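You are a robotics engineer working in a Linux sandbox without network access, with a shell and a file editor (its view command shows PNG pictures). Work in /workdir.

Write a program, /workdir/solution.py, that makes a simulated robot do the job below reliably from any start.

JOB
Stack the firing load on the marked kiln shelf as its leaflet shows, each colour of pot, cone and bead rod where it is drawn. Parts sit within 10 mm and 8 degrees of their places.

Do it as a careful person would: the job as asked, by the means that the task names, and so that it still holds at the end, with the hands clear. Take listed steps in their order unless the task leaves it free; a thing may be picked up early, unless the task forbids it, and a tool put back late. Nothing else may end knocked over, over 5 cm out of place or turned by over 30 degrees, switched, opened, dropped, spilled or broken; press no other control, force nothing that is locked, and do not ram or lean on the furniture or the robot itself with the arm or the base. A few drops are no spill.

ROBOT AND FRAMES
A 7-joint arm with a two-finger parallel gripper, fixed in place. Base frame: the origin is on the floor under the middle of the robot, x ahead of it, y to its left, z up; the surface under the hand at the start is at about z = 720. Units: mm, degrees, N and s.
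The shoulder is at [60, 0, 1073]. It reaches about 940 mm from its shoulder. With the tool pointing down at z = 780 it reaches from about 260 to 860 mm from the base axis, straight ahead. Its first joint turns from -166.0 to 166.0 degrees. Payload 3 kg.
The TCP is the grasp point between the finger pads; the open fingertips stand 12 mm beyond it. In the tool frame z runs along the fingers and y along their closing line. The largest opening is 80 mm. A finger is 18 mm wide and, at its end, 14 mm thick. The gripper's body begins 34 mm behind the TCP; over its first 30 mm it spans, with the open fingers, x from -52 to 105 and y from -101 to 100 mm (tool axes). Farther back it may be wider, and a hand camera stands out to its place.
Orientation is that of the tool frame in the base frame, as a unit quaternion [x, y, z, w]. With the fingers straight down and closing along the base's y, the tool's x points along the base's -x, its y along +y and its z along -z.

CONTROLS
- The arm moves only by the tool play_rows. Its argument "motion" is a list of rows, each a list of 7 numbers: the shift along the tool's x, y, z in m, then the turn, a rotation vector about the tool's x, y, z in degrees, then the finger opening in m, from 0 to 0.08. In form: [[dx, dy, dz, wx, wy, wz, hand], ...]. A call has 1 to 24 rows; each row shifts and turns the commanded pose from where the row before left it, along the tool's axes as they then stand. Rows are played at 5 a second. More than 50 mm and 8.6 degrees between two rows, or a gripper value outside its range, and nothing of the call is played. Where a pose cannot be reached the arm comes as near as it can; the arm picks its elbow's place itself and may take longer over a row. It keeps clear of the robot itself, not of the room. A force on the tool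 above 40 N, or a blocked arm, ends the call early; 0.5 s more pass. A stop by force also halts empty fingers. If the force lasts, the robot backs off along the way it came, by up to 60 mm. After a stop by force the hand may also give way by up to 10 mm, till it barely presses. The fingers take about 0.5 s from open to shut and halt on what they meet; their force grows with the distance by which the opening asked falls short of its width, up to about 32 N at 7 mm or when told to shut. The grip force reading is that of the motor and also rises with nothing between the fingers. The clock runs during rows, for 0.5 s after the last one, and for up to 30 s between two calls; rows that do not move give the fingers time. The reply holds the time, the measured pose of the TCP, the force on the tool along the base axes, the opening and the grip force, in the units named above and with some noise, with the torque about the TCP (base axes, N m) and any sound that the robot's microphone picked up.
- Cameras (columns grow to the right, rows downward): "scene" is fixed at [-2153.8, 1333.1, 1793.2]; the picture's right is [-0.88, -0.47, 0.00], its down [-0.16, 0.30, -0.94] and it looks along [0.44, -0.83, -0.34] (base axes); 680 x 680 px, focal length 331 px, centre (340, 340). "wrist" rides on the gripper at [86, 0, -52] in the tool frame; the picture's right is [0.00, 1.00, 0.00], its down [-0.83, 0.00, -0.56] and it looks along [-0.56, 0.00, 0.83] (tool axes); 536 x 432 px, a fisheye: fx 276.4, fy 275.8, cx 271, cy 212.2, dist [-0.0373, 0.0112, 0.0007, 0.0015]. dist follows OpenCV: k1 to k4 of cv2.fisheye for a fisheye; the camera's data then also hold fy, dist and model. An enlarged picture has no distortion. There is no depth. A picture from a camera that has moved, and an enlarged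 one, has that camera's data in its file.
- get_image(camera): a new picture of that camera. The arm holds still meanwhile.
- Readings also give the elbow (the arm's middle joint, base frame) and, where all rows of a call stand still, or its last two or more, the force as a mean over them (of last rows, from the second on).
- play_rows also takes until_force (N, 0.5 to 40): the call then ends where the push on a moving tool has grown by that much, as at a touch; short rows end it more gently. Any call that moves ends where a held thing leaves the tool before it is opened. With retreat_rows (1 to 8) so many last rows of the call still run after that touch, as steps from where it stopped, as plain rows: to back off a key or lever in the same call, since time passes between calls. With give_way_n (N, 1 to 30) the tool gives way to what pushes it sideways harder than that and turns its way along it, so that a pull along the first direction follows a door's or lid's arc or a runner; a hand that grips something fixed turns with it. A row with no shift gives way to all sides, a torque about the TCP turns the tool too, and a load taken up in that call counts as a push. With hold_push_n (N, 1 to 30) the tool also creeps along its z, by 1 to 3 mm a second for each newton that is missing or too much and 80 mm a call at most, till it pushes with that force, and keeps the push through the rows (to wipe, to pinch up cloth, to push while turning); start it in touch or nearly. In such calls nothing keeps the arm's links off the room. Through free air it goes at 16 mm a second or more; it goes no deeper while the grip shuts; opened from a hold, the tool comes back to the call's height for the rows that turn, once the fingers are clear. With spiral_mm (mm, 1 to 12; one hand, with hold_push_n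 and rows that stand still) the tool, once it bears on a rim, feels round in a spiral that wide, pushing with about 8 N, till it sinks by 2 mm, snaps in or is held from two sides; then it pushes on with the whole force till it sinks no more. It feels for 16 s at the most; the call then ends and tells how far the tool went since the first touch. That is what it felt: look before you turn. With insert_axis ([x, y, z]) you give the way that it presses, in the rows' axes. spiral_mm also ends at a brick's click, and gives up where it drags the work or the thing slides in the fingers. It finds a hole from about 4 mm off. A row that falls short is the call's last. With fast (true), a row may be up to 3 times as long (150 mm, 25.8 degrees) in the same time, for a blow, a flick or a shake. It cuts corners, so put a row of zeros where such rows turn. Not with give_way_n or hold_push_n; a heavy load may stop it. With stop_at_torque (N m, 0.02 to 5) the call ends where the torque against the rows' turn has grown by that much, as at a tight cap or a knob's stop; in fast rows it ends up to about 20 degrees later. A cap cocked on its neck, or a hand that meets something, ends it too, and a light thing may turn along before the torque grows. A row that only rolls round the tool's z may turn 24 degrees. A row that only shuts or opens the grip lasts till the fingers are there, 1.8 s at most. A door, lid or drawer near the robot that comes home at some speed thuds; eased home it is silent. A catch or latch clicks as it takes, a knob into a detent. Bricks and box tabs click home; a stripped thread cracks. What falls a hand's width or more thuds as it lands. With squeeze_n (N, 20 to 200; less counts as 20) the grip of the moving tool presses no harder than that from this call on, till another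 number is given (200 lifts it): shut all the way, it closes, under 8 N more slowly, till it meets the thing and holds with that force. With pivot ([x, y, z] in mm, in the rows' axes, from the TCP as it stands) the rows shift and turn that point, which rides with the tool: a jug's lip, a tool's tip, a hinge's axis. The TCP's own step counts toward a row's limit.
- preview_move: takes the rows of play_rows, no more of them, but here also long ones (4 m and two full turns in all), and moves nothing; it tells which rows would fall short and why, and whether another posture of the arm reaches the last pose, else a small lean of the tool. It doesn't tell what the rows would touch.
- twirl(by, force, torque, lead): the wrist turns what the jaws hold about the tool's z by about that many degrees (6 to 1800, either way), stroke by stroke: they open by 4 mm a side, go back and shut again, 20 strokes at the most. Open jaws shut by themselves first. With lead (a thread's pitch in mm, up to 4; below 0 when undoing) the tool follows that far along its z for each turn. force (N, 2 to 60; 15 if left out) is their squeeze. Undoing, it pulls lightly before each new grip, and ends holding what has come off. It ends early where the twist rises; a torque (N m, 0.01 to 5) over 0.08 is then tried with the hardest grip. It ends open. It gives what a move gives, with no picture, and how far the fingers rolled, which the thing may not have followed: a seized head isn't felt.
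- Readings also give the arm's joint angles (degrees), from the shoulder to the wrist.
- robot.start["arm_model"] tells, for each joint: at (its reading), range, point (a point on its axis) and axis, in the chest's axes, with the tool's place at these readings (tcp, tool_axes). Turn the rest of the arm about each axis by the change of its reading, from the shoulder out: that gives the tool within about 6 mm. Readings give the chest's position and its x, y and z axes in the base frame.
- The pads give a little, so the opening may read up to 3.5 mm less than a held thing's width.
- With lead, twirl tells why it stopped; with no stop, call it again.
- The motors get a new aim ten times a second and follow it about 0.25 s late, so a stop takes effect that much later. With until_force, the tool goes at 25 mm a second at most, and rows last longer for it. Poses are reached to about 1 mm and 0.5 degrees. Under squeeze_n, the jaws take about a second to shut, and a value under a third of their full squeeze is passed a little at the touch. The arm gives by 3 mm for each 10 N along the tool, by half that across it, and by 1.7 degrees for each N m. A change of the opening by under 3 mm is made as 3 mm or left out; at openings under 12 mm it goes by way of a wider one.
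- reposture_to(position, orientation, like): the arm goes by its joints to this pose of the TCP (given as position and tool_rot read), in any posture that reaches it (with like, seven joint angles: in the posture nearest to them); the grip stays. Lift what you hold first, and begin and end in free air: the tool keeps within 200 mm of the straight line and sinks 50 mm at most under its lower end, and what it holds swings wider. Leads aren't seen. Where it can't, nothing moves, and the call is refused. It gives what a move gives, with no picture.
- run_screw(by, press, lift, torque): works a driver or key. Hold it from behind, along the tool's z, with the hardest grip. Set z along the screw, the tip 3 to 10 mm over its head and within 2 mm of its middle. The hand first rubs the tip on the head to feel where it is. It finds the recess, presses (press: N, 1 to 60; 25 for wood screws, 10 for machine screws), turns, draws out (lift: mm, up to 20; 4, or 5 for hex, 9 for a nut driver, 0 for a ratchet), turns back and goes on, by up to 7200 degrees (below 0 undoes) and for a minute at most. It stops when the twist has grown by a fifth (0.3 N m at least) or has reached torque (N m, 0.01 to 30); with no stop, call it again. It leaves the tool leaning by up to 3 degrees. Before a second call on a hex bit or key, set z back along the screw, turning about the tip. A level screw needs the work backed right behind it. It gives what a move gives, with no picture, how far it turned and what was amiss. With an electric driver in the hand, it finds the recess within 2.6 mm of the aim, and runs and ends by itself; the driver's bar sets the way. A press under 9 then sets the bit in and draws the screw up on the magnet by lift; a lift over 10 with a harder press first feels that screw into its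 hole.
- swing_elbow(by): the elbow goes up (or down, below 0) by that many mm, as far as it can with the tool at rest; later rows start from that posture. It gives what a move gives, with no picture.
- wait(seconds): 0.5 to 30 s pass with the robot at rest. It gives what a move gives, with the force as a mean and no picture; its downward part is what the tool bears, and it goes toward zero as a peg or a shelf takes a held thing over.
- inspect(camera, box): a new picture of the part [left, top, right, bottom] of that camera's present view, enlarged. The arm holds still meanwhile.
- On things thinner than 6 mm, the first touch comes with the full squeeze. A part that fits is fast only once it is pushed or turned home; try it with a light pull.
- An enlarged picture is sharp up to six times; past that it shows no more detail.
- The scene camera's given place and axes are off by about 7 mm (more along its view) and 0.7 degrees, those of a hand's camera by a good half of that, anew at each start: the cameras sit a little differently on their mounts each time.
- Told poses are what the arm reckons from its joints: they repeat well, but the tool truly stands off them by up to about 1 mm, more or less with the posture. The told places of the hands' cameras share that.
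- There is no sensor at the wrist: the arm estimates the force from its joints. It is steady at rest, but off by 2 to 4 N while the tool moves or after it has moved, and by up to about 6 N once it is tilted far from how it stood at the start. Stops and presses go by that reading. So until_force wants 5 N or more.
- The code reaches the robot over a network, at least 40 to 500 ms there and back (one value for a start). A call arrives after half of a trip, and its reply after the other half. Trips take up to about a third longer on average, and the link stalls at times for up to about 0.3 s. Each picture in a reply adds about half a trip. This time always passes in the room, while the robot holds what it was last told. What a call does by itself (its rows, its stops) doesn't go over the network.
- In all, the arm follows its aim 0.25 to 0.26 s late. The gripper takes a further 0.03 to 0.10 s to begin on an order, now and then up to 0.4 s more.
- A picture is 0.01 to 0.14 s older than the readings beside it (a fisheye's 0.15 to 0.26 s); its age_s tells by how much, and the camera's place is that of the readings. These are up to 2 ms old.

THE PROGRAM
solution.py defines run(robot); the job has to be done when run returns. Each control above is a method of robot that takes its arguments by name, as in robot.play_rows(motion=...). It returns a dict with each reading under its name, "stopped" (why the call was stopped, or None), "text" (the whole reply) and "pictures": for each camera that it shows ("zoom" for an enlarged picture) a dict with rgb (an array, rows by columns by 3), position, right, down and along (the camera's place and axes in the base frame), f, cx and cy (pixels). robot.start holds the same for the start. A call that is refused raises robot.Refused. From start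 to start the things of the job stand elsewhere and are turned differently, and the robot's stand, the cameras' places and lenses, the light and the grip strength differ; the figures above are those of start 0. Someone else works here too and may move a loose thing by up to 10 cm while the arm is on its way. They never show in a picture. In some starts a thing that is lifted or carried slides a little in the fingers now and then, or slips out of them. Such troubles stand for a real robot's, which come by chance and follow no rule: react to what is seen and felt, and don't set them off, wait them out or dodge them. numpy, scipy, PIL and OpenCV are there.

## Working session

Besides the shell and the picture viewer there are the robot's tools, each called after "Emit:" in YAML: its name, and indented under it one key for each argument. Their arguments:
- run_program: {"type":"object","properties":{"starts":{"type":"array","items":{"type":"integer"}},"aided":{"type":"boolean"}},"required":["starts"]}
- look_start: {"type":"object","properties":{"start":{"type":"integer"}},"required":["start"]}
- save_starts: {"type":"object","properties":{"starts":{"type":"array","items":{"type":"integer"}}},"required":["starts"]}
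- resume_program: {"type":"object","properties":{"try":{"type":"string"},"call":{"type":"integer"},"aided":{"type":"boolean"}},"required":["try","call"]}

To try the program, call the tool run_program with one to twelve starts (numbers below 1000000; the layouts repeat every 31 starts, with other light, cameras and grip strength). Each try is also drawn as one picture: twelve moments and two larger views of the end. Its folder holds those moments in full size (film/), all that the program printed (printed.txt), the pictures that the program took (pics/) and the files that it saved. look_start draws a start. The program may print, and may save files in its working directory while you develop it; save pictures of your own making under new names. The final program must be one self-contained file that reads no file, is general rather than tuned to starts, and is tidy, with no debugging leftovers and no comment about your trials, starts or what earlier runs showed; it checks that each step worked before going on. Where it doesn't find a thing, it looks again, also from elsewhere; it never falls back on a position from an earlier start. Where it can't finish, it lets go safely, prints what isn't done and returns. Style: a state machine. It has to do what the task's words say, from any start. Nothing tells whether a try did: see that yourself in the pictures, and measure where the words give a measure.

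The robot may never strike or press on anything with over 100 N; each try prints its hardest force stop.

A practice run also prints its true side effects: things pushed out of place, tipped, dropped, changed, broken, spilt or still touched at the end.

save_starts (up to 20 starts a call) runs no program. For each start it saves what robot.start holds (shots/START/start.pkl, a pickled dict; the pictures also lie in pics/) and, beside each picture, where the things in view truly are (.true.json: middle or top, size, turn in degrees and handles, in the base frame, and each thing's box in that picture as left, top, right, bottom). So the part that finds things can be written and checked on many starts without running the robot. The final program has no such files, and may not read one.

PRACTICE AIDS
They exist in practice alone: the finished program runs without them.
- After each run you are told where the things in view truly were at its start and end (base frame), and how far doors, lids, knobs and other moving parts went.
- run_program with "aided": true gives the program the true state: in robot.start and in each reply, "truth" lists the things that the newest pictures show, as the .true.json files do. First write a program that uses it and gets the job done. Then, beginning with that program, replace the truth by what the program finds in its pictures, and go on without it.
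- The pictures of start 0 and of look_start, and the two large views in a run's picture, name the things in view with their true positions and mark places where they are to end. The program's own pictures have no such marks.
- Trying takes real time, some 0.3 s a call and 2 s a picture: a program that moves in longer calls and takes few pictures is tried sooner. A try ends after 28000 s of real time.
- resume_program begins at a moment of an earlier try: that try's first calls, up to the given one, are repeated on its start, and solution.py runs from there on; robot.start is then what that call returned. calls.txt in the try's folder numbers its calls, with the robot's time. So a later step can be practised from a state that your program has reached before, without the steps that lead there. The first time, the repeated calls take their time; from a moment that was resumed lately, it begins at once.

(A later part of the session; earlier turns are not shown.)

```bash
cd /workdir; cat src/00_head.py src/10_shapes.py src/15_kinds.py
```

```text
"""Stack a firing load on the marked kiln shelf, as the leaflet behind it shows.

The hand camera finds the marked shelf, is calibrated on its marks, reads the leaflet and surveys
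the bench. A state machine then takes the parts one by one in the leaflet's order: it measures the
part, plans a grasp that is clear of everything else, measures the part again in the fingers, sets
it down and checks where it came to rest. Lengths are in mm, angles in degrees, poses are 4 x 4.
"""
import collections
import contextlib
import functools
import itertools

import cv2
import numpy as np
from scipy.spatial import ConvexHull, cKDTree
from scipy.spatial.transform import Rotation

X, Y, Z = np.eye(3)


class Trouble(Exception):
    """A step did not work out; the state machine looks again and tries anew."""


# ---------------------------------------------------------------------------------- geometry

def unit(a):
    a = np.asarray(a, float)
    return a / (np.linalg.norm(a, axis=-1, keepdims=True) + 1e-12)


def turn(axis, degrees):
    return Rotation.from_rotvec(unit(axis) * degrees, degrees=True).as_matrix()


def turn_vector(R):
    return Rotation.from_matrix(R[:3, :3]).as_rotvec(degrees=True)


def pose(position=(0, 0, 0), R=None):
    T = np.eye(4)
    T[:3, 3] = position
    if R is not None:
        T[:3, :3] = R
    return T


def flat(x, y, z, yaw=0.0):
    return pose((x, y, z), turn(Z, yaw))


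def invert(T):
    return pose(-T[:3, :3].T @ T[:3, 3], T[:3, :3].T)


def apply(T, points):
    return np.asarray(points, float) @ T[:3, :3].T + T[:3, 3]


def shifted(T, step):
    return pose(T[:3, 3] + step, T[:3, :3])


def nudged(T, step):
    """T shifted by step[:3] and turned about its own origin by step[3:], along the outer axes."""
    return pose(T[:3, 3] + step[:3], Rotation.from_rotvec(step[3:], degrees=True).as_matrix() @ T[:3, :3])


def difference(A, B):
    """The step that takes A to B."""
    return np.r_[B[:3, 3] - A[:3, 3], turn_vector(B[:3, :3] @ A[:3, :3].T)]


def between(A, B, share):
    return nudged(A, difference(A, B) * share)


def distance(A, B):
    return float(np.linalg.norm(A[:3, 3] - B[:3, 3]))


def angle(a, b):
    return float(np.degrees(np.arccos(np.clip(unit(a) @ unit(b), -1, 1))))


def bearing(v):
    return float(np.degrees(np.arctan2(v[1], v[0])))


def tool_axes(heading, pitch=0.0):
    """Fingers down, then tipped by pitch toward the heading; the camera looks along the heading."""
    return turn(Z, heading) @ turn(Y, 180 - pitch)


# ---------------------------------------------------------------------------------- shapes

def ring(radius, count, centre=(0, 0, 0), phase=0.0):
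    t = np.radians(phase) + np.arange(count) * 2 * np.pi / count
    return np.stack([radius * np.cos(t), radius * np.sin(t), 0 * t], 1) + centre


class Solid:
    """A convex body: its faces' planes, points along its edges and points all over its skin."""

    def __init__(self, corners, spacing=3.0):
        self.corners = np.array(corners, float)
        hull = ConvexHull(self.corners)
        self.planes = np.unique(hull.equations.round(4), axis=0)
        self.triangles = self.corners[hull.simplices]
        self.spacing = spacing
        edges = []
        for i, j in ((i, j) for i, row in enumerate(hull.neighbors) for j in row if j > i):
            one, other = hull.equations[[i, j], :3]
            if one @ other < 0.9999:
                a, b = self.corners[np.intersect1d(hull.simplices[i], hull.simplices[j])]
                count = max(1, round(np.linalg.norm(b - a) / spacing))
                edges += [(a + (b - a) * (k + 0.5) / count, unit(b - a), one, other) for k in range(count)]
        self.edges = np.array(edges)

    def gap(self, points):
        """About how far outside the points lie; negative inside."""
        return (points @ self.planes[:, :3].T + self.planes[:, 3]).max(-1)

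    def hides(self, points, eye, grown=0.0):
        """Which points have this body between them and the eye."""
        start = points @ self.planes[:, :3].T + self.planes[:, 3] - grown
        rate = (eye - points) @ self.planes[:, :3].T
        crossing = -start / np.where(np.abs(rate) < 1e-9, 1e-9, rate)
        enter = np.where(rate < -1e-9, crossing, 0).max(1)
        leave = np.where(rate >= -1e-9, crossing, 1).min(1)
        return np.maximum(enter, 0) < np.minimum(leave, 1)

    def skin(self):
        points = []
        for a, b, c in self.triangles:
            n = int(np.linalg.norm([b - a, c - a, c - b], axis=1).max() / self.spacing) + 1
            i, j = np.tril_indices(n + 1)
            points.append(a + np.outer(n - i, b - a) / n + np.outer(j, c - a) / n)
        points = np.vstack(points)
        return points[np.unique((points / self.spacing).round(), axis=0, return_index=True)[1]]


def box(xs, ys, zs, spacing=3.0):
    return Solid(list(itertools.product(xs, ys, zs)), spacing)


def lathe(profile, count=32, phase=0.0, place=np.eye(4), spacing=3.0):
    """A body turned about z from (radius, height) pairs."""
    return Solid(apply(place, np.vstack([ring(r, count, (0, 0, z), phase) for r, z in profile])), spacing)


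def rim(radius, centre):
    """The edge of a round hole in a level face."""
    spokes = ring(1, int(2 * radius))
    return np.stack([spokes * radius + centre, np.cross(Z, spokes), 0 * spokes + Z, -spokes], 1)


class Shape:
    """A thing made of convex bodies. Its origin is the middle of its foot.

    The first so many bodies are painted in the thing's colour; the others are metal."""

    printed = False

    def __init__(self, solids, rims=(), painted=None):
        self.solids, self.painted = solids, solids[:painted]
        self.corners = np.vstack([s.corners for s in solids])
        self.middle = np.r_[self.corners[:, :2].mean(0), (self.corners[:, 2].min() + self.corners[:, 2].max()) / 2]
        self.radius = np.linalg.norm(self.corners - self.middle, axis=1).max()
        self.edges = np.vstack([s.edges[self._outside(s.edges[:, 0], s)] for s in solids] + list(rims))
        self.skin = np.vstack([s.skin() for s in solids])
        core = np.vstack([0.7 * s.skin() + 0.3 * s.corners.mean(0) for s in self.painted])
        self.core = core[::1 + len(core) // 150]
        self.hull = Solid(self.corners, 50)

    def _outside(self, points, own):
        gaps = [s.gap(points) for s in self.solids if s is not own]
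        return np.min(gaps + [np.ones(len(points))], 0) > 0.05

    def outline(self, eye):
        """The edges that show from the eye: their points and directions, in the thing's frame."""
        points, tangents, one, other = self.edges.swapaxes(0, 1)
        sight = unit(eye - points)
        a, b = (sight * one).sum(1), (sight * other).sum(1)
        sharp = (one * other).sum(1) < 0.7
        shows = ((a > 0) != (b > 0)) | (sharp & (np.minimum(a, b) > 0.12))
        points, tangents = points[shows], tangents[shows]
        free = ~self.hides(points, eye, -0.3)
        return points[free], tangents[free]

    def hides(self, points, eye, grown):
        sight = unit(eye - points)
        near = np.linalg.norm(np.cross(self.middle - points, sight), axis=1) < self.radius + grown + 1
        hidden = np.zeros(len(points), bool)
        if near.any():
            hidden[near] = np.any([s.hides(points[near], eye, grown) for s in self.solids], 0)
        return hidden


def rack_solids():
    teeth = (((-28, 34), (-16, 34), (-22.5, 42), (-28, 42)), ((-16, 34), (16, 34), (9.5, 42), (-9.5, 42)),
             ((28, 34), (16, 34), (22.5, 42), (28, 42)))
    solids = [box((-52, 52), (-28, 28), (0, 8))]
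    for xs in ((-52, -45), (45, 52)):
        solids.append(box(xs, (-28, 28), (8, 34)))
        solids += [Solid([(x, y, z) for x in xs for y, z in tooth]) for tooth in teeth]
    return solids


def rod_solids():
    bead = ((3.8, -8), (7.5, -5), (7.5, 5), (3.8, 8))
    beads = [lathe(bead, 16, place=pose((x, 0, 7.5), turn(Y, 90))) for x in (-25, 0, 25)]
    return beads + [lathe(((1.6, -66), (1.6, 66)), 8, place=pose((0, 0, 7.5), turn(Y, 90)))]


@functools.cache
def hand_solids(opening):
    """The fingers and the body of the hand, in the tool frame."""
    finger = [(x, y, 12) for x in (-9, 9) for y in (0, 14)] + [(x, y, -34) for x in (-11, 11) for y in (0, 27)]
    return [Solid((np.array(finger) + (0, opening / 2, 0)) * (1, side, 1), 50) for side in (-1, 1)] + HAND_BODY


HAND_BODY = [box((-32, 32), (-102, 106), (-126, -34), 50), box((-53, 105), (-40, 40), (-107, -34), 50),
             box((-48, 48), (-92, 48), (-260, -107), 50)]

RINGS = {"left": (-54.0, 30.0), "right": (54.0, 30.0), "front": (0.0, -40.0)}
SQUARES = {"back": (0.0, 68.5), "right": (68.5, -68.5), "left": (-68.5, -68.5)}
RING_RADIUS, SQUARE_HALF = 22.5, 14.5
HOLE_FLOOR, ROD_IN_NOTCH = 4.0, 29.5

STILT = Shape([lathe(((20, 0), (20, 10)))]
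              + [lathe(((1.5, 10), (1.5, 12.5), (0.6, 15)), 6, place=pose(at)) for at in ring(13.5, 4)], painted=1)
POT = Shape([lathe(((21, 0), (23.6, 3.3), (24, 29), (21, 38)))], [rim(18.5, (0, 0, 38))])
POST = Shape([Solid([np.multiply(signs, np.add((11.3, 11.3, 33.8), 1.2 * face)) + 35 * Z
                     for signs in itertools.product((-1, 1), repeat=3) for face in (X, Y, Z)])])
SHELF = Shape([box((-90, 90), (-90, 90), (0, 9), 5)])
HOLDER = Shape([box((-50, 50), (-17, 17), (0, 16))], [rim(10.25, (x, 0, 16)) for x in (-32, 0, 32)])
RACK = Shape(rack_solids())
CONE = Shape([lathe(((9.55, 0), (3.4, 58)), 3, -90, spacing=1.5)])
ROD = Shape(rod_solids(), painted=3)


# ---------------------------------------------------------------------------------- kinds of parts

def spins(count, axis=Z, about=(0, 0, 0)):
    return [pose(about, turn(axis, 360 * k / count)) @ pose(-np.array(about)) for k in range(count)]


class Grip:
    """A way to hold a part: the tool's pose in the part's frame, and the width between the pads."""

    def __init__(self, tool, width, cost):
        self.tool, self.width, self.cost = tool, width, cost


def grips_at(spot, headings, width, pitches, bite, cost=0.0):
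    """Grips across a spot of a part, with the fingertips reaching so far beyond it."""
    grips = []
    for heading, pitch in itertools.product(headings, pitches):
        R = tool_axes(heading, pitch)
        grips.append(Grip(pose(spot + (bite - 12) * R[:, 2], R), width, cost))
    return grips


class Kind:
    """What all parts of one kind share.

    rests: the ways it may lie, each as its turn, the height at which to look for it and how high
    its foot stands over the ground; the first so many (usual) are looked for first.
    alike: the turns that leave it looking the same. guesses: yaws to try that a plan view can't tell."""

    def __init__(self, name, shape, rests, usual, alike, grips, guesses=(0,)):
        self.name, self.shape, self.rests, self.usual = name, shape, rests, usual
        self.alike, self.guesses = alike, guesses
        self.grips = [grip for grip in grips
                      if min(body.gap(apply(invert(grip.tool), shape.skin)).min() for body in HAND_BODY) > 3]


UPRIGHT, ON_SIDE, OVERTURNED = np.eye(3), turn(X, 90), turn(X, 180)
ALL_ROUND, SQUARE_ON, ENDWAYS = range(0, 360, 15), range(0, 360, 90), (0, 180)
LEANS, STEEP_LEANS = (0, -12, 12, -24, 24, -36, 36), (0, -15, 15, -30, 30, -45, 45, -60, 60, -90, 90, -120, 120, 180)

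KINDS = {kind.name: kind for kind in (
    Kind("shelf", SHELF, [(UPRIGHT, 9, 40), (UPRIGHT, 9, 0)], 1, spins(4), []),
    Kind("rack", RACK, [(UPRIGHT, 7, 0), (ON_SIDE, 50, 0), (OVERTURNED, 38, 0)], 1, spins(2),
         grips_at((0, 0, 6), ENDWAYS, 56, (0, -12, 12), 4)
         + [grip for x in (-48.5, 48.5) for grip in grips_at((x, 0, 30), (90, 270), 7, STEEP_LEANS, 10, 25)]),
    Kind("holder", HOLDER, [(UPRIGHT, 13, 0), (ON_SIDE, 28, 0), (OVERTURNED, 13, 0)], 1, spins(2),
         [grip for x in (0, -20, 20) for grip in grips_at((x, 0, 9), ENDWAYS, 34, STEEP_LEANS, 6, abs(x))]),
    Kind("pot", POT, [(UPRIGHT, 28, 0), (ON_SIDE, 26, 0), (OVERTURNED, 28, 0)], 1, spins(24),
         grips_at((0, 0, 21), ALL_ROUND, 47.5, STEEP_LEANS, 10)),
    Kind("post", POST, [(UPRIGHT, 58, 0), (ON_SIDE, 20, 0)], 2,
         [a @ b for a in spins(4) for b in spins(2, X, (0, 0, 35))],
         [Grip(flip @ grip.tool, 25, 0) for grip in grips_at((0, 0, 57), SQUARE_ON, 25, STEEP_LEANS[:-3], 8)
          for flip in spins(2, X, (0, 0, 35))], (0, 30, 60)),
    Kind("stilt", STILT, [(UPRIGHT, 8, 0), (OVERTURNED, 12, 0)], 1, spins(4),
         grips_at((0, 0, 5), ALL_ROUND, 40, (0,), 3) + grips_at((0, 0, 6), ALL_ROUND, 40, LEANS[1:5], 1.5, 5),
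         (0, 15, 30, 45, 60, 75)),
    Kind("cone", CONE, [(UPRIGHT, 35, 0), (turn(X, -93), 5, 0)], 1, spins(3),
         grips_at((0, -1.3, 42), ENDWAYS, 8.8, LEANS, 8), (0, 30, 60, 90)),
    Kind("rod", ROD, [(UPRIGHT, 8, 13), (UPRIGHT, 8, 0)], 1,
         [a @ b for a in spins(2) for b in spins(24, X, (0, 0, 7.5))],
         [Grip(roll @ grip.tool, 14.6, 0) for grip in grips_at((0, 0, 7.5), ENDWAYS, 14.6, LEANS[:5], 5)
          for roll in spins(24, X, (0, 0, 7.5))]))}


class Thing:
    """A loose part that has been found."""

    def __init__(self, kind, colour, T):
        self.kind, self.colour, self.pose = kind, colour, T

    @property
    def middle(self):
        return apply(self.pose, self.kind.shape.middle)
```

```bash
cd /workdir; cat src/50_arm.py src/60_plan.py
```

```text
# ---------------------------------------------------------------------------------- the arm

class Chain:
    """The arm's joints: where they put the tool, and which angles reach a pose."""

    def __init__(self, start):
        model, axes = start["arm_model"], np.array(start["chest axes"]).T
        chest = pose(start["chest position"], axes)
        self.at = np.array(model["at"])
        self.low, self.high = np.array(model["range"]).T + [[7], [-7]]
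        self.points, self.axes = apply(chest, model["point"]), unit(np.array(model["axis"]) @ axes.T)
        tool_frame = Rotation.from_matrix(axes @ np.array(model["tool_axes"]).T).as_matrix()
        self.tool = pose(apply(chest, model["tcp"]), tool_frame)
        self.shoulder, elbow, wrist = self.points[[1, 3, 5]]
        self.stretch = np.linalg.norm(elbow - self.shoulder) + np.linalg.norm(wrist - elbow)
        x, y, z = apply(invert(self.tool), wrist)
        self.wrist_back, self.wrist_aside = -z, np.hypot(x, y)

    def forward(self, joints):
        """The tool's pose, and a point on each joint's axis with that axis."""
        turns = Rotation.from_rotvec(self.axes * np.radians(joints - self.at)[:, None]).as_matrix()
        R, shift, points, axes = np.eye(3), np.zeros(3), np.zeros((7, 3)), np.zeros((7, 3))
        for i in range(7):
            points[i], axes[i] = R @ self.points[i] + shift, R @ self.axes[i]
            R = R @ turns[i]
            shift = points[i] - R @ self.points[i]
        return pose(shift, R) @ self.tool, points, axes

    def spare_reach(self, tools):
        """By how much the arm could stretch further at these poses."""
        along = tools[..., :3, 2]
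        way = tools[..., :3, 3] - self.wrist_back * along - self.shoulder
        ahead = (way * along).sum(-1)
        return self.stretch - np.hypot(ahead, np.linalg.norm(np.cross(way, along), axis=-1) - self.wrist_aside)

    def roll(self, tools):
        """About how far the last joint stands from the middle of its range at these poses."""
        way, side = tools[..., :2, 3] - self.shoulder[:2], tools[..., :2, 1]
        last = np.degrees(np.arctan2(way[..., 1], way[..., 0]) - np.arctan2(-side[..., 0], side[..., 1]))
        return (last - (self.low[6] + self.high[6]) / 2 + 180) % 360 - 180

    def solve(self, T, seed):
        """Angles near the seed that reach a pose with the elbow up and off the joints' stops, or None."""
        joints = np.array(seed, float)
        middle, half = (self.low + self.high) / 2, (self.high - self.low) / 2
        for k in range(60):
            tool, points, axes = self.forward(joints)
            error = difference(tool, T) * np.r_[[1 / 300] * 3, [np.pi / 180] * 3]
            size = np.linalg.norm(error)
            if k > 16 and size < 1e-3:
                return joints if abs(joints[2]) < 55 else None
            jacobian = np.vstack([np.cross(axes, tool[:3, 3] - points).T / 300, axes.T])
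            inverse = jacobian.T @ np.linalg.inv(jacobian @ jacobian.T + (1e-4 + 0.02 * min(size, 1)) * np.eye(6))
            wish = -0.45 * ((joints - middle) / half) ** 7
            wish[2] -= 0.15 * np.radians(joints[2])
            step = inverse @ error + (k < 16) * (wish - inverse @ (jacobian @ wish))
            step *= min(1, 0.5 / (np.abs(step).max() + 1e-9))
            joints = np.clip(joints + np.degrees(step), self.low, self.high)
        return None

    def posture(self, T):
        """The natural angles for a pose, or None."""
        if self.spare_reach(T) < 12:
            return None
        last = np.clip(self.roll(T) + (self.low[6] + self.high[6]) / 2, self.low[6], self.high[6])
        return self.solve(T, [bearing(T[:3, 3] - self.shoulder), 10, 0, 120, 0, 50, last])

    def forearm(self, joints):
        """The centres of balls, 62 mm in radius, that cover the wrist and the forearm."""
        _, points, axes = self.forward(joints)
        elbow, wrist = points[3], points[5]
        return np.array([wrist, wrist + 70 * axes[5], 0.75 * wrist + 0.25 * elbow + 50 * axes[5], (wrist + elbow) / 2])


class Arm:
    """The robot's controls, in terms of poses."""

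    def __init__(self, robot):
        self.robot, self.reading = robot, dict(robot.start)
        self.chain, self.calibration = Chain(robot.start), Calibration()
        self.width = 80.0
        self.lens = self._view(robot.start["pictures"]["wrist"])
        self.camera_in_tool = invert(self.tool) @ self.lens.told

    @property
    def tool(self):
        return pose(self.reading["position"], Rotation.from_quat(self.reading["tool_rot"]).as_matrix())

    @property
    def joints(self):
        return np.array(self.reading["joint angles"], float)

    @property
    def opening(self):
        return float(np.clip(self.reading["opening"], 0, 80))

    def _call(self, control, **arguments):
        try:
            reply = getattr(self.robot, control)(**arguments)
        except self.robot.Refused as refusal:
            raise Trouble(f"{control} was refused: {refusal}") from None
        self.reading.update(reply)
        return reply.get("stopped")

    def _view(self, picture):
        return View(picture, self.tool, self.opening, self.calibration)

    def follow(self, path, **how):
        """Play a list of (pose, opening); returns why the arm stopped short, or None."""
        rows, last = [], self.tool
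        for T, self.width in path:
            step = invert(last) @ T
            rows.append([float(x) for x in (*step[:3, 3] / 1000, *turn_vector(step), self.width / 1000)])
            last = T
        for first in range(0, len(rows), 24):
            if stopped := self._call("play_rows", motion=rows[first:first + 24], **how):
                return stopped
        return None

    def move(self, T, step=30.0, **how):
        """Go straight to a pose, so many mm a row; returns why the arm stopped short, or None."""
        start, change = self.tool, difference(self.tool, T)
        count = int(max(np.linalg.norm(change[:3]) / step, np.linalg.norm(change[3:]) / min(6, step / 2))) + 1
        return self.follow([(between(start, T, (k + 1) / count), self.width) for k in range(count)], **how)

    def go(self, T, step=30.0, **how):
        """Go straight to a pose, and get there."""
        if stopped := self.move(T, step, **how):
            raise Trouble(f"the arm stopped: {stopped}")
        if distance(self.tool, T) > 8:
            raise Trouble("the arm fell short of a pose")

    def swing(self, T, joints):
        """Go to a pose by the joints."""
        quaternion = Rotation.from_matrix(T[:3, :3]).as_quat().tolist()
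        if stopped := self._call("reposture_to", position=T[:3, 3].tolist(), orientation=quaternion,
                                 like=joints.tolist()):
            raise Trouble(f"the arm stopped: {stopped}")

    def set_fingers(self, width):
        if abs(width - self.width) > 0.1:
            self.follow([(self.tool, width)] * 3)

    def picture(self, point=None, radius=0.0):
        """A view of the hand camera at rest: the whole of it, or enlarged round a point."""
        self._call("wait", seconds=0.5)
        if point is None:
            self._call("get_image", camera="wrist")
            return self._view(self.reading["pictures"]["wrist"])
        camera = self.tool @ self.camera_in_tool @ self.calibration.mounting
        size = np.array(self.lens.rgb.shape[1::-1])
        half = np.clip(self.lens.focal[0] * np.arctan2(radius, np.linalg.norm(point - camera[:3, 3])), 46, 190)
        centre = np.clip(self.lens.project(point, camera), half, size - half)
        self._call("inspect", camera="wrist", box=[int(x) for x in (*(centre - half), *(centre + half))])
        return self._view(self.reading["pictures"]["zoom"])

    def viewpoint(self, target, heading, lean, away, aim):
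        """The tool's pose at which the camera sees a target from so far away and so far off the vertical.

        aim is the angle between the line of sight and the fingers."""
        R = tool_axes(heading, lean - aim)
        return pose(target - away * tool_axes(heading, lean)[:, 2] - R @ self.camera_in_tool[:3, 3], R)


# ---------------------------------------------------------------------------------- planning

HOVER = 60.0
MOST_TILT = 62.0


def backed(tool, by):
    return tool @ pose((0, 0, -by))


@functools.cache
def hand_skin(opening):
    """Points on the hand that may meet the ground, set 3 mm out sideways."""
    fingers = [Solid(finger.corners + 3 * np.sign(finger.corners - finger.corners.mean(0)) * (1, 1, 0), 7).skin()
               for finger in hand_solids(opening)[:2]]
    return np.vstack(fingers + [Solid(solid.corners, 25).skin() for solid in HAND_BODY])


class Space:
    """Tells how much room the hand, the arm and a carried part have among the things on the bench."""

    def __init__(self, bench, chain, without=()):
        self.bench, self.chain = bench, chain
        clouds = [apply(T, shape.skin) for shape, T in bench.bodies(without) if shape not in (BOARD, SHELF)]
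        self.cloud = np.vstack(clouds + [apply(bench.frame, BOARD.corners)[:1]])
        self.shelves = not any(thing.kind.shape is SHELF for thing in without)

    def over_ground(self, points):
        return float((points[:, 2] - self.bench.ground(points, self.shelves)).min())

    def near(self, T, middle, radius):
        """The points of things within a radius of a point, in the frame T in which that is given."""
        close = (np.abs(self.cloud - apply(T, middle)) < radius).all(1)
        return apply(invert(T), self.cloud[close])

    def hand_room(self, tool, opening):
        """The hand's gap to the things, up to 30 mm, and its height over the ground."""
        opening, points = round(opening), self.near(tool, (0, 0, -110), 200)
        points = points[(np.abs(points[:, :2]) < 135).all(1) & (points[:, 2] < 42)]
        gap = min(solid.gap(points).min(initial=30) for solid in hand_solids(opening))
        return gap, self.over_ground(apply(tool, hand_skin(opening)))

    def part_room(self, shape, T):
        points = self.near(T, shape.middle, shape.radius + 30)
        return min(solid.gap(points).min(initial=30) for solid in shape.solids)

    def arm_room(self, joints):
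        balls = self.chain.forearm(joints)
        gap = min(np.linalg.norm(self.cloud[::5] - ball, axis=1).min() for ball in balls)
        return min(gap, self.over_ground(balls)) - 62

    def room(self, joints, opening, load=None):
        """The least room at a posture; load is (shape, pose in the hand)."""
        tool = self.chain.forward(joints)[0]
        rooms = [*self.hand_room(tool, opening), self.arm_room(joints)]
        if load:
            shape, T = load[0], tool @ load[1]
            rooms += [self.part_room(shape, T), self.over_ground(apply(T, shape.skin[::7]))]
        return min(rooms)

    def stance(self, tool, width, margins):
        """The cost of having the open fingers round a part and the opening to use, or None."""
        options = []
        for k, margin in enumerate(margins):
            opening = min(width + margin, 80)
            gap, height = self.hand_room(tool, opening)
            if gap > 1.5 and height > 0.7:
                on_the_way = [self.hand_room(T, opening) for T in (backed(tool, 25), backed(tool, HOVER),
                                                                   shifted(tool, 30 * Z))]
                gap, height = np.min(on_the_way + [(gap, height)], 0)
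                options += [(max(0, 10 - gap) ** 2 / 4 + 4 * k, opening)] * bool(gap > 1.5 and height > 0.7)
            if options and gap >= 10:
                break
        joints = self.chain.posture(tool) if options else None
        if joints is None or self.arm_room(joints) < 8:
            return None
        if any(self.chain.solve(T, joints) is None for T in (backed(tool, HOVER), shifted(tool, HOVER * Z))):
            return None
        cost, opening = min(options)
        return cost + (joints[2] / 20) ** 2, opening

    def awkwardness(self, tools):
        """A quick cost of tool poses: for their tilt, their roll and the arm's stretch."""
        tilt = np.degrees(np.arccos(np.clip(-tools[..., 2, 2], -1, 1)))
        spare = self.chain.spare_reach(tools)
        cost = tilt ** 2 / 100 + (self.chain.roll(tools) / 75) ** 2 + (np.maximum(50 - spare, 0) / 12) ** 2
        return np.where((tilt < MOST_TILT) & (spare > 15), cost, np.inf)


class Move:
    """How to take a part from where it is to a goal."""

    def __init__(self, cost, grip, pick_opening, goal, release_opening):
        self.cost, self.grip, self.goal = cost, grip, goal
        self.pick_opening, self.release_opening = pick_opening, release_opening


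def plan_move(space, thing, goals, held=None):
    """The cheapest move of a thing to one of the goals, or None; held is its grip if it is in the hand."""
    kind, stances = thing.kind, {}
    grips = [held] if held else kind.grips
    in_part = np.array([grip.tool for grip in grips])
    picks = thing.pose @ in_part
    ends = (np.array(goals)[:, None] @ np.array(kind.alike)).reshape(-1, 4, 4)
    places = ends[:, None] @ in_part
    rough = space.awkwardness(places) + [grip.cost for grip in grips] + (0 if held else space.awkwardness(picks))

    def stance(tool, width, margins):
        key = ((tool[:3] * (20, 20, 20, 1)).round() + 0.0).tobytes(), width, margins
        if key not in stances:
            stances[key] = space.stance(tool, width, margins)
        return stances[key]

    best = None
    for end, g in zip(*np.unravel_index(np.argsort(rough, axis=None), rough.shape)):
        if rough[end, g] >= (best.cost - 1 if best else np.inf) or len(stances) > 700:
            break
        pick = (0, 0) if held else stance(picks[g], grips[g].width, (16, 10, 6))
        place = pick and stance(places[end, g], grips[g].width, (10, 6, 3.5))
        if place and (best is None or rough[end, g] + pick[0] + place[0] < best.cost):
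            best = Move(rough[end, g] + pick[0] + place[0], grips[g], pick[1], ends[end], place[1])
    return best


def free_spots(space, near, radius):
    """A few places on the board, clear of the load and of the plain shelf's way, with room for a part."""
    frame = space.bench.frame
    spots = np.array([(u, v, BOARD_TOP) for u in range(-360, 361, 15) for v in range(-170, 81, 15)], float)
    inside = np.minimum(400 - np.abs(spots[:, 0]), 165 - np.abs(spots[:, 1] + 45))
    aside = np.maximum(spots[:, 0] - 110, -115 - spots[:, 1])
    spots = apply(frame, spots)
    gaps = cKDTree(space.cloud[:, :2]).query(spots[:, :2])[0]
    costs = np.linalg.norm(spots - near, axis=1) / 15 - np.minimum(gaps - radius, 60)
    costs += np.abs(np.linalg.norm(spots[:, :2], axis=1) - 560) / 8
    costs[(np.minimum(inside, aside) < radius + 5) | (gaps < radius + 10)] = np.inf
    chosen = []
    while len(chosen) < 4 and costs.min() < np.inf:
        chosen.append(spots[costs.argmin()])
        costs[np.linalg.norm(spots - chosen[-1], axis=1) < 60] = np.inf
    return chosen


def plan_parking(space, thing, held=None):
    """A move that sets a thing down on a free spot, standing if that can be done; or None."""
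    shape = thing.kind.shape
    for R, _, raised in thing.kind.rests:
        corners = (shape.corners - shape.middle) @ R.T
        foot = pose(-Z * corners[:, 2].min(), R) @ pose(-shape.middle)
        spots = free_spots(space, thing.middle, np.linalg.norm(corners[:, :2], axis=1).max())
        goals = [flat(*spot, yaw) @ foot for spot in spots for yaw in range(0, 360, 30)]
        if goals and not raised and (move := plan_move(space, thing, goals, held)):
            return move
    return None


def plan_route(space, joints, opening, target, load=None):
    """Ways to a pose, the lowest first, that are clear: each as its two upper corners and the angles there."""
    chain, level = space.chain, space.bench.frame[2, 3]
    tool, last = chain.forward(joints)[0], chain.posture(target)
    if last is None:
        return
    needed = min(22, space.room(joints, opening, load) - 2, space.room(last, opening, load) - 2)
    for height in level + np.array([0, 90, 120, 150, 180, 220, 260, 310, 370]):
        up, over = (shifted(T, Z * max(0, height - T[2, 3])) for T in (tool, target))
        first = joints if distance(up, tool) < 1 else chain.solve(up, joints)
        second = chain.solve(over, last)
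        if first is not None and second is not None:
            shares = np.linspace(0, 1, int(np.abs(second - first).max() / 3) + 3)
            if all(space.room(first + share * (second - first), opening, load) >= needed for share in shares):
                yield up, over, second
```

```bash
cd /workdir; cat src/70_job.py
```

```text
# ---------------------------------------------------------------------------------- the job

GOOD_FIT = 0.55
STOCK = ("shelf", "rack", "holder", "pot", "post", "stilt", "cone", "rod")


class Job:
    """The state machine. Each state is a method that does its step, checks it and returns the next state."""

    def __init__(self, robot):
        self.arm = Arm(robot)
        self.bench = self.rough_frame = None
        self.slots = []
        self.slot = self.thing = self.move = self.in_hand = None
        self.parking = False
        self.rounds = collections.Counter()
        self.checked = set()

    def run(self):
        state, troubles = self.find_shelf, 0
        while state:
            try:
                state = state()
            except Trouble as trouble:
                print(f"{state.__name__}: {trouble}")
                troubles += 1
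                state = None if state == self.finish else self.recover if troubles < 30 else self.finish
        self.report()

    # ------------------------------------------------------------------ getting about and looking

    def space(self, without=()):
        carried = [self.thing] if self.in_hand is not None else []
        return Space(self.bench, self.arm.chain, [*without, *carried])

    def travel(self, target):
        """Go to a pose by the lowest way that is clear; False if there is none."""
        arm = self.arm
        load = None if self.in_hand is None else (self.thing.kind.shape, self.in_hand)
        for up, over, joints in plan_route(self.space(), arm.joints, arm.opening, target, load):
            if distance(up, arm.tool) > 1:
                arm.go(up)
            arm.swing(over, joints)
            if distance(over, target) > 1:
                arm.go(target)
            return True
        return False

    def look(self, target, ways, radius=None):
        """A view of a target from the first of the ways, each (heading, lean, away, aim), that is open."""
        arm, space = self.arm, self.space()
        for way in ways:
            tool = arm.viewpoint(target, *way)
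            joints = arm.chain.posture(tool)
            if joints is not None and space.room(joints, arm.opening) > 25 and self.travel(tool):
                return arm.picture(None if radius is None else target, radius)
        return None

    def look_round(self, thing, count=2):
        """Close views of a thing from different sides, as little hidden as can be."""
        shape, target, others = thing.kind.shape, thing.middle, self.bench.screens([thing])
        points, away = apply(thing.pose, shape.core), 190 + 1.2 * shape.radius
        outward = bearing(target) + 17 * self.rounds["survey"]

        def sight(way):
            return tool_axes(*way[:2])[:, 2]

        def hidden(way):
            eye = target - away * sight(way)
            behind = [s.hides(apply(invert(T), points), apply(invert(T), eye), 3) for s, T in others]
            return round(5 * np.any(behind + [np.zeros(len(points), bool)], 0).mean())

        ways = sorted(((outward + side, lean, away, aim) for lean, aim in ((30, 28), (42, 28), (30, 10), (15, 28))
                       for side in (-45, 45, -90, 90, 0, 135, -135, 180)), key=hidden)
        views = []
        while len(views) < count:
            ways = [way for way in ways if all(angle(sight(way), target - view.eye) > 30 for view in views)]
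            view = self.look(target, ways, shape.radius + 22)
            if view is None:
                raise Trouble(f"no view of the {thing.kind.name} can be had")
            views.append(view)
        return views

    def refit(self, thing, views, spread, reach=5.0):
        """Fit a thing that is known fairly well to new views; False if they do not bear it out."""
        merit, T = best_fit(thing.kind, thing.colour, [thing.pose], views, self.bench.screens([thing]),
                            spread=spread, reach=reach)
        if merit > GOOD_FIT:
            thing.pose = T
        return merit > GOOD_FIT

    def filling(self, slot, gap=6.0, turned=6.0):
        """The thing that is in a slot, or None."""
        fits = [t for t in self.bench.things if slot.suits(t) and np.all(np.less(slot.miss(t), (gap, turned)))]
        return fits[0] if fits else None

    # ------------------------------------------------------------------ finding things

    def find_shelf(self):
        arm = self.arm
        arm.go(shifted(arm.tool, Z * max(0, 1100 - arm.tool[2, 3])))
        best = (0.0, None)
        for heading, out in ((30, 600), (-15, 600), (5, 520), (65, 560), (-50, 560), (100, 560), (-85, 560)):
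            tool = arm.viewpoint(turn(Z, heading) @ (out, 0, 720), heading, 12, 500, 24)
            if (joints := arm.chain.posture(tool)) is not None:
                arm.swing(tool, joints)
                best = max(best, spot_marks(arm.picture(), 720 - TABLE), key=lambda found: found[0])
            if best[0] > 0.5:
                break
        if best[0] < 0.25:
            raise Trouble("the marked shelf is not in sight")
        self.rough_frame = best[1]
        return self.calibrate_camera

    def calibrate_camera(self):
        """Look at the marks from several sides, keeping well clear of where the leaflet may stand."""
        frame = self.rough_frame
        self.bench = Bench(frame)
        self.bench.fixed += [(LEAFLET, frame @ pose((u, 135, TABLE))) for u in (-100, 100)]
        ahead = bearing(frame[:3, 1])
        ways = ((0, 0, 300, 30), (0, 40, 300, 40), (75, 25, 280, 30), (-75, 25, 280, 20), (160, 10, 260, 30),
                (20, 15, 190, 35))
        views = [self.look(frame[:3, 3], [(ahead + side + more, *rest) for more in (0, -15, 15)], 135)
                 for side, *rest in ways]
        views = [view for view in views if view]
        frame, share = calibrate(views, frame, self.arm.calibration) if len(views) > 3 else (frame, 0)
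        if share < 0.7:
            raise Trouble("the shelf's marks do not fit the views")
        self.bench.frame, self.bench.fixed[0] = frame, (BOARD, frame)
        return self.read_leaflet

    def read_leaflet(self):
        frame = self.bench.frame
        for side, u in ((0, -30), (15, -30), (-15, 30), (0, -100), (0, 100)):
            ways = [(bearing(frame[:3, 1]) + side, lean, 400, 26) for lean in (55, 45, 35)]
            view = self.look(apply(frame, (u, 235, 115)), ways, 270)
            page, support = spot_page(view, frame) if view else (None, 0)
            if support < 0.5:
                continue
            colours = {}
            for name, (spots, _, _) in DRAWN.items():
                middle = apply(page, (*np.mean(list(spots.values()), 0), 0))
                colours[name] = read_colours(self.arm.picture(middle, 70), page, name)
            if all(colours.values()):
                self.bench.fixed[1:] = [(LEAFLET, flat(*page[:3, 3], bearing(page[:3, 0])))]
                self.slots = loading_order(frame, colours)
                return self.survey
        raise Trouble("the leaflet cannot be read")

    def sweep(self):
        """Wide views along the board, from other places each time."""
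        frame, shift = self.bench.frame, self.rounds["survey"] % 3
        self.rounds["survey"] += 1
        self.arm.set_fingers(80)
        views = []
        for i, u in enumerate(np.linspace(-390, 390, 6) + (0, 50, -50)[shift]):
            target = apply(frame, (u, (-30, -90, 20)[shift], BOARD_TOP))
            leans = (14, 22, 30, 4) if (i + shift) % 2 else (-8, 0, 8, 16, 24, 32)
            views.append(self.look(target, [(heading, lean, 370, 26) for lean in leans
                                            for heading in (bearing(frame[:3, 1]), bearing(target))]))
        return [view for view in views if view]

    def survey(self):
        """Find all parts, and forget those that are no longer where they were."""
        bench, views = self.bench, self.sweep()
        placed = [self.filling(slot) for slot in self.slots]
        bench.things = [t for t in bench.things if (t in placed or t.kind.shape is SHELF) and self.stayed(t, views)]
        wanted = collections.Counter((slot.kind, slot.colour) for slot in self.slots)
        for thorough in (False, True):
            for kind, colour in sorted(wanted, key=lambda key: STOCK.index(key[0].name)):
                missing = wanted[kind, colour] - sum((t.kind, t.colour) == (kind, colour) for t in bench.things)
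                if missing:
                    detect(bench, views, kind, colour, missing, range(len(kind.rests) if thorough else kind.usual))
        for thing in bench.things:
            bench.note_fitting(thing)
        if len(bench.things) < len(self.slots) and self.rounds["survey"] < 3:
            return self.survey
        return self.choose

    def stayed(self, thing, views):
        """Whether a thing's colour still shows at its place, as far as that is in sight."""
        points, others = apply(thing.pose, thing.kind.shape.core), self.bench.screens([thing])
        seen = np.concatenate([view.labels_at(points[unhidden(points, view, others)]) for view in views])
        return len(seen) < len(points) or np.mean(seen == LABEL[thing.colour]) > 0.35

    # ------------------------------------------------------------------ choosing and planning

    def choose(self):
        """Take up the first slot that is not filled; check each tier before it is covered and at the end."""
        roofed = any(slot.kind.shape is SHELF and self.filling(slot, 15, 15) for slot in self.slots)
        open_slots = [slot for slot in self.slots if not self.filling(slot) and not (roofed and slot.step < 5)]
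        tier = "upper" if not open_slots else "lower" if open_slots[0].kind.shape is SHELF and not roofed else None
        if tier and tier not in self.checked:
            return self.inspect_load
        if not open_slots:
            return self.finish
        self.slot = slot = open_slots[0]
        self.rounds[slot] += 1
        if self.rounds[slot] > 8:
            return self.finish
        self.checked -= {"upper"} if slot.step >= 5 else {"upper", "lower"}
        taken = [self.filling(other) for other in self.slots]
        loose = [t for t in self.bench.things if slot.suits(t) and t not in taken]
        if not loose:
            return self.survey
        loose.sort(key=lambda t: slot.miss(t)[0])
        self.thing = loose[0 if slot.miss(loose[0])[0] < 30 else (self.rounds[slot] - 1) // 2 % len(loose)]
        riders = [self.filling(other, 20, 180) for other in self.slots if slot in other.on and other.step != 5]
        self.parking = any(riders)
        self.thing = next((rider for rider in riders if rider), self.thing)
        return self.locate

    def locate(self):
        """Measure the chosen thing from close by."""
        thing = self.thing
        self.arm.set_fingers(80)
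        views = self.look_round(thing)
        merit, T = measure(self.bench, thing, views)
        if merit < GOOD_FIT:
            raise Trouble(f"the {thing.colour} {thing.kind.name} is not where it was seen")
        thing.pose = T
        if not self.parking and self.filling(self.slot, 4, 4) is thing and self.rounds[self.slot] > 1:
            return self.choose
        return self.plan_shelf if thing.kind.shape is SHELF else self.plan

    def plan(self):
        """Plan the move to the slot; failing that, clear the way or set the thing down afresh first."""
        thing, slot = self.thing, self.slot
        if not self.parking:
            if self.way_cleared([t for t in self.bench.things if t is not thing and slot.blocked_by(t)]):
                return self.locate
            self.move = plan_move(self.space([thing]), thing, [slot.pose])
            if self.move:
                return self.pick
        self.parking, self.move = True, plan_parking(self.space([thing]), thing)
        if self.move:
            return self.pick
        near = sorted((t for t in self.bench.things if t is not thing and t.kind.shape is not SHELF),
                      key=lambda t: np.linalg.norm(t.middle - thing.middle))[:3]
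        if self.way_cleared([t for t in near if plan_parking(self.space([thing, t]), thing)]):
            return self.locate
        raise Trouble(f"there is no way to take the {thing.colour} {thing.kind.name}")

    def way_cleared(self, things):
        """Make it the errand to set the first loose one of these things aside, if there is one."""
        placed = [self.filling(slot) for slot in self.slots]
        loose = [t for t in things if t not in placed and t.kind.shape is not SHELF]
        if loose and self.rounds["cleared"] < 12:
            self.rounds["cleared"] += 1
            self.thing, self.parking = loose[0], True
            return True
        return False

    # ------------------------------------------------------------------ moving a part

    def pick(self):
        arm, thing, grip = self.arm, self.thing, self.move.grip
        if not self.travel(backed(thing.pose @ grip.tool, HOVER)):
            raise Trouble("there is no clear way to the part")
        view = arm.picture(thing.middle, thing.kind.shape.radius + 18)
        if not self.refit(thing, [view], (2, 2, 0.4, 0.5, 0.5, 2), 3.0):
            raise Trouble(f"the {thing.colour} {thing.kind.name} has moved")
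        tool = thing.pose @ grip.tool
        arm.set_fingers(self.move.pick_opening)
        arm.go(backed(tool, 22), 5, until_force=8)
        arm.go(tool, 4, until_force=8)
        if distance(arm.tool, tool) > 0.8:
            arm.go(tool, 2, until_force=8)
        arm.set_fingers(0)
        if abs(arm.opening - grip.width + 1) > 4.5:
            raise Trouble("the fingers did not close on the part")
        self.in_hand = invert(grip.tool)
        arm.go(shifted(arm.tool, 15 * Z), 4)
        arm.go(shifted(arm.tool, 30 * Z), 10)
        return self.carry

    def carry(self):
        self.check_hold()
        if not self.travel(shifted(self.move.goal @ invert(self.in_hand), 40 * Z)):
            raise Trouble("there is no clear way to the part's place")
        return self.set_down

    def check_hold(self):
        if self.arm.opening < 2.5:
            raise Trouble(f"the {self.thing.colour} {self.thing.kind.name} has slipped out of the fingers")

    def see_in_hand(self):
        """Measure how the part sits between the fingers."""
        arm, thing = self.arm, self.thing
        expected = arm.tool @ self.in_hand
        view = arm.picture(apply(expected, thing.kind.shape.middle), thing.kind.shape.radius + 18)
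        self.check_hold()
        how = dict(spread=(4, 1, 4, 3, 10, 3), reach=4.0, axes=arm.tool[:3, :3])
        slid = [shifted(arm.tool @ pose(R=turn(Y, by)) @ self.in_hand, way) for by in (0, -15, 15, -35, 35)
                for way in (0 * Z, -6 * Z, -12 * Z, 6 * arm.tool[:3, 0], -6 * arm.tool[:3, 0])]
        merit, T = best_fit(thing.kind, thing.colour, slid[:1], [view], (), **how)
        if merit < GOOD_FIT + 0.1:
            merit, T = best_fit(thing.kind, thing.colour, slid, [view], (), **how)
        if merit > GOOD_FIT - 0.15:
            self.in_hand = invert(arm.tool) @ T
        return view

    def set_down(self):
        """Lower the part till it is felt to stand at the height where it should."""
        arm, thing = self.arm, self.thing
        for _ in range(4):
            self.see_in_hand()
            tool = self.move.goal @ invert(self.in_hand)
            planned = self.move.goal @ self.move.grip.tool
            if distance(tool, planned) > 6 or angle(tool[:3, 2], planned[:3, 2]) > 8:
                return self.replan
            if thing.kind.shape is CONE and not self.parking:
                self.aim_cone()
                tool = arm.tool.copy()
                tool[2, 3] = (self.move.goal @ invert(self.in_hand))[2, 3]
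            else:
                arm.go(shifted(tool, 20 * Z), 10)
                if not arm.move(shifted(tool, 6 * Z), 4, until_force=7):
                    arm.go(shifted(tool, 5 * Z), 2)
            arm.move(shifted(tool, -6 * Z), 1.2, until_force=5)
            self.check_hold()
            if arm.tool[2, 3] < tool[2, 3] + 3:
                return self.release
            arm.go(shifted(tool, 30 * Z), 5)
        raise Trouble(f"the {thing.colour} {thing.kind.name} does not go down to its place")

    def aim_cone(self):
        """Bring the cone's foot just over its hole, by views that show both."""
        arm, cone, holder = self.arm, self.thing, self.filling(self.slot.on[0], 15, 15)
        rim_over_floor = 16 - HOLE_FLOOR
        for above in (8, 3, 3, 3, 3, 3, 3):
            hole = holder.pose @ pose((np.round(apply(invert(holder.pose), self.slot.pose[:3, 3])[0] / 32) * 32, 0, 16))
            goal = pose(hole[:3, 3] + above * Z, self.move.goal[:3, :3])
            error = difference(arm.tool @ self.in_hand, goal)
            if above == 3 and np.linalg.norm(error[:2]) < 0.35 and abs(error[2]) < 1.5:
                break
            arm.go(goal @ invert(self.in_hand), 3, until_force=7)
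            view = arm.picture(apply(goal, (0, 0, 15)), 55)
            cone.pose = arm.tool @ self.in_hand
            self.refit(holder, [view], (2, 2, 0.2, 0.1, 0.1, 1), 2.0)
            if self.refit(cone, [view], (1.5, 1.5, 1.5, 2, 2, 2), 2.0):
                self.in_hand = invert(arm.tool) @ cone.pose
        self.move.goal[2, 3] = hole[2, 3] - rim_over_floor

    def replan(self):
        """The part has slid in the fingers: find a way to set it down as it sits now."""
        thing, grip = self.thing, Grip(invert(self.in_hand), self.move.grip.width, 0)
        thing.pose = self.arm.tool @ self.in_hand
        move = None if self.parking else plan_move(self.space(), thing, [self.slot.pose], grip)
        if move is None:
            self.parking, move = True, plan_parking(self.space(), thing, grip)
        self.rounds["replanned"] += 1
        if move is None or self.rounds["replanned"] > 20:
            raise Trouble(f"the {thing.colour} {thing.kind.name} sits badly in the fingers")
        self.move = move
        return self.carry

    def release(self):
        arm, thing = self.arm, self.thing
        thing.pose = pose((arm.tool @ self.in_hand)[:3, 3], self.move.goal[:3, :3])
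        thing.pose[2, 3] = self.move.goal[2, 3]
        arm.set_fingers(self.move.release_opening)
        self.in_hand = None
        arm.go(backed(arm.tool, 20), 5)
        arm.go(backed(arm.tool, HOVER - 20), 15)
        return self.verify

    def verify(self):
        """See where the part has come to rest; one that is not well in its slot is taken up again."""
        arm, thing = self.arm, self.thing
        arm.set_fingers(80)
        view = arm.picture(thing.middle, thing.kind.shape.radius + 18)
        if not self.refit(thing, [view], (3, 3, 0.5, 1.5, 1.5, 4)):
            merit, T = measure(self.bench, thing, self.look_round(thing))
            if merit < GOOD_FIT:
                raise Trouble(f"the {thing.colour} {thing.kind.name} is not where it was set down")
            thing.pose = T
        return self.choose

    # ------------------------------------------------------------------ the plain shelf

    def edge_grip(self, shelf, hinge, lifted, pitch, opening, sunk=0.0):
        """The tool at the shelf's left edge, with the lower pad under it, and the opening.

        The shelf is lifted by an angle about a hinge (point, axis), and the fingers point down by pitch."""
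        point, axis = hinge
        lift = pose(point, turn(axis, lifted)) @ pose(-point) @ shelf
        R = lift[:3, :3] @ np.array([-Y, -Z, X]).T @ turn(X, lifted - pitch)
        under_pad = apply(lift, (-73, -10, 0))
        return pose(under_pad - max(opening, 9) / 2 * R[:, 1] + 5.5 * R[:, 2] - sunk * Z, R), opening

    def post_hinge(self):
        """The line through the outer top corners of the back and the right post."""
        posts = [self.filling(slot, 15, 15) or slot for slot in self.slots if slot.kind.shape is POST]
        back, right, _ = (apply(post.pose, POST.middle) + self.bench.frame[:3, :3] @ (12, 12, 35) for post in posts)
        return right, unit(back - right)

    def plan_shelf(self):
        """Plan how the fingers get under the plain shelf and lift its edge, and make room for that."""
        shelf, frame = self.thing, self.bench.frame
        T = min((shelf.pose @ same for same in shelf.kind.alike), key=lambda P: angle(P[:3, 0], frame[:3, 0]))
        if angle(T[:3, 2], Z) > 4 or T[2, 3] < frame[2, 3] + 20:
            print("The plain shelf lies where the fingers cannot get under it.")
            return self.finish
        shelf.pose = T = flat(*T[:3, 3], bearing(T[:3, 0]))
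        if T[2, 3] > frame[2, 3] + 55:
            self.move = self.lifting(T, self.post_hinge())[::-1]
        else:
            rails = next((P for shape, P in self.bench.fixed if shape is RAILS), T)
            hinge = apply(rails, (46.5, 0, 0)), rails[:3, 1]
            self.move = [self.edge_grip(T, hinge, 0, 30, 80, 4)]
            self.move += [self.edge_grip(T, hinge, by, 30 - by, 80) for by in np.arange(0, 10.1)]
            self.move += [self.edge_grip(T, hinge, by, 20, 148 - 6.8 * by) for by in np.arange(10.5, 20.1, 0.5)]
        way = self.move + self.lifting(self.slot.pose, self.post_hinge())
        way = way[::4] + [(shifted(tool, -45 * T[:3, 0]), opening) for tool, opening in (way[0], way[-1])]
        others = [t for t in self.bench.things if t is not shelf]
        blocking = [t for t in others if min(solid.gap(apply(invert(tool) @ t.pose, t.kind.shape.skin)).min()
                                             for tool, opening in way for solid in hand_solids(round(opening))) < 8]
        return self.locate if self.way_cleared(blocking) else self.lift_shelf

    def lifting(self, shelf, hinge):
        """The way from holding the shelf tilted on two posts to having it lie on all three, let go."""
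        path = [self.edge_grip(shelf, hinge, 17 * (1 - k), 17 + 8 * k, 12 + 60 * k) for k in np.linspace(0, 1, 18)]
        return path + [self.edge_grip(shelf, hinge, 0, 25, 72, 4)]

    def lift_shelf(self):
        arm, shelf, (tool, opening) = self.arm, self.thing, self.move[0]
        outside = shifted(tool, -45 * shelf.pose[:3, 0])
        if not self.travel(shifted(outside, 130 * Z)):
            raise Trouble("there is no clear way to the plain shelf")
        arm.set_fingers(opening)
        arm.go(outside, 15)
        view = arm.picture(apply(shelf.pose, (-60, 0, 5)), 200)
        if fit(SHELF, shelf.pose, [view], self.bench.screens([shelf]), (2, 2, 1, 0.5, 0.5, 1))[1] < 0.4:
            raise Trouble("the plain shelf has moved")
        arm.go(tool, 5, until_force=10)
        if stopped := arm.follow(self.move):
            raise Trouble(f"the arm stopped: {stopped}")
        arm.set_fingers(0)
        if abs(arm.opening - 8.5) > 3.5:
            raise Trouble("the fingers did not close on the plain shelf")
        self.in_hand = invert(self.edge_grip(np.eye(4), (0 * Z, Y), 0, 0, 9)[0])
        arm.go(shifted(arm.tool, 30 * Z), 6)
        return self.lay_shelf

    def lay_shelf(self):
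        arm, shelf = self.arm, self.thing
        path = self.lifting(self.slot.pose, self.post_hinge())
        over = shifted(path[0][0], 45 * Z)
        arm.go(shifted(arm.tool, Z * (over[2, 3] + 25 - arm.tool[2, 3])), 10)
        arm.go(shifted(over, 25 * Z), 12)
        arm.go(over, 8)
        self.check_hold()
        arm.picture(apply(arm.tool @ self.in_hand, (-80, 0, 4)), 200)
        arm.go(shifted(path[0][0], 6 * Z), 6)
        arm.go(shifted(path[0][0], 6 * Z), 6)
        arm.go(path[0][0], 1.5)
        self.check_hold()
        shelf.pose, self.in_hand = self.slot.pose, None
        if stopped := arm.follow(path):
            raise Trouble(f"the arm stopped: {stopped}")
        arm.go(shifted(arm.tool, -45 * shelf.pose[:3, 0]), 8)
        arm.go(shifted(arm.tool, 110 * Z), 20)
        arm.set_fingers(80)
        if not self.refit(shelf, self.look_round(shelf), (8, 8, 2, 2, 2, 5), 10.0):
            raise Trouble("the plain shelf is not where it was laid")
        return self.choose

    # ------------------------------------------------------------------ checking and ending

    def inspect_load(self):
        """Measure every part of the tier that is in sight."""
        upper = any(slot.kind.shape is SHELF and self.filling(slot, 15, 15) for slot in self.slots)
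        frame = self.bench.frame
        target, ahead = apply(frame, (0, 0, 95 if upper else 25)), bearing(frame[:3, 1])
        self.arm.set_fingers(80)
        views = [self.look(target, [(ahead + side, lean, 260, 28) for side in sides for lean in (28, 18)], 135)
                 for sides in ((-65, -40), (0, 15), (65, 40))]
        for slot in self.slots:
            thing = self.filling(slot)
            if thing and (slot.step >= 5) == upper and slot.kind.shape is not STILT:
                if not self.refit(thing, [view for view in views if view], (3, 3, 1.5, 2, 2, 3), 4.0):
                    self.bench.things.remove(thing)
                    raise Trouble(f"the {slot.title} is no longer in its place")
        self.checked.add("upper" if upper else "lower")
        return self.choose

    def recover(self):
        """Get the hand free and clear, then look at the bench anew."""
        if not self.slots:
            return self.find_shelf
        self.let_go()
        return self.survey

    def let_go(self):
        """Set down whatever is in the fingers and draw the hand back."""
        arm, thing = self.arm, self.thing
        if self.in_hand is not None:
            held, self.bench.things = arm.opening > 2.5, [t for t in self.bench.things if t is not thing]
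            if held and thing.kind.shape is not SHELF:
                thing.pose = arm.tool @ self.in_hand
                move = plan_parking(self.space(), thing, Grip(invert(self.in_hand), arm.opening, 0))
                with contextlib.suppress(Trouble):
                    if move:
                        self.travel(shifted(move.goal @ invert(self.in_hand), 40 * Z))
            if held:
                arm.move(shifted(arm.tool, -250 * Z), 3, until_force=6)
            self.in_hand = None
        if arm.width == 0:
            arm.set_fingers(min(arm.opening + 14, 80))
        arm.move(backed(arm.tool, 45), 8)
        arm.move(shifted(arm.tool, 40 * Z), 15)

    def finish(self):
        if self.slots:
            self.let_go()
        self.arm.go(shifted(self.arm.tool, Z * max(0, 1020 - self.arm.tool[2, 3])))
        return None

    def report(self):
        undone = [slot.title for slot in self.slots if not self.filling(slot, 10, 8)]
        if not self.slots:
            print("Not done: the marked shelf or its leaflet was not found, so nothing was moved.")
        else:
            print(f"Not done: {', '.join(undone)}." if undone else "The load is stacked as the leaflet shows.")


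def run(robot):
    Job(robot).run()
```

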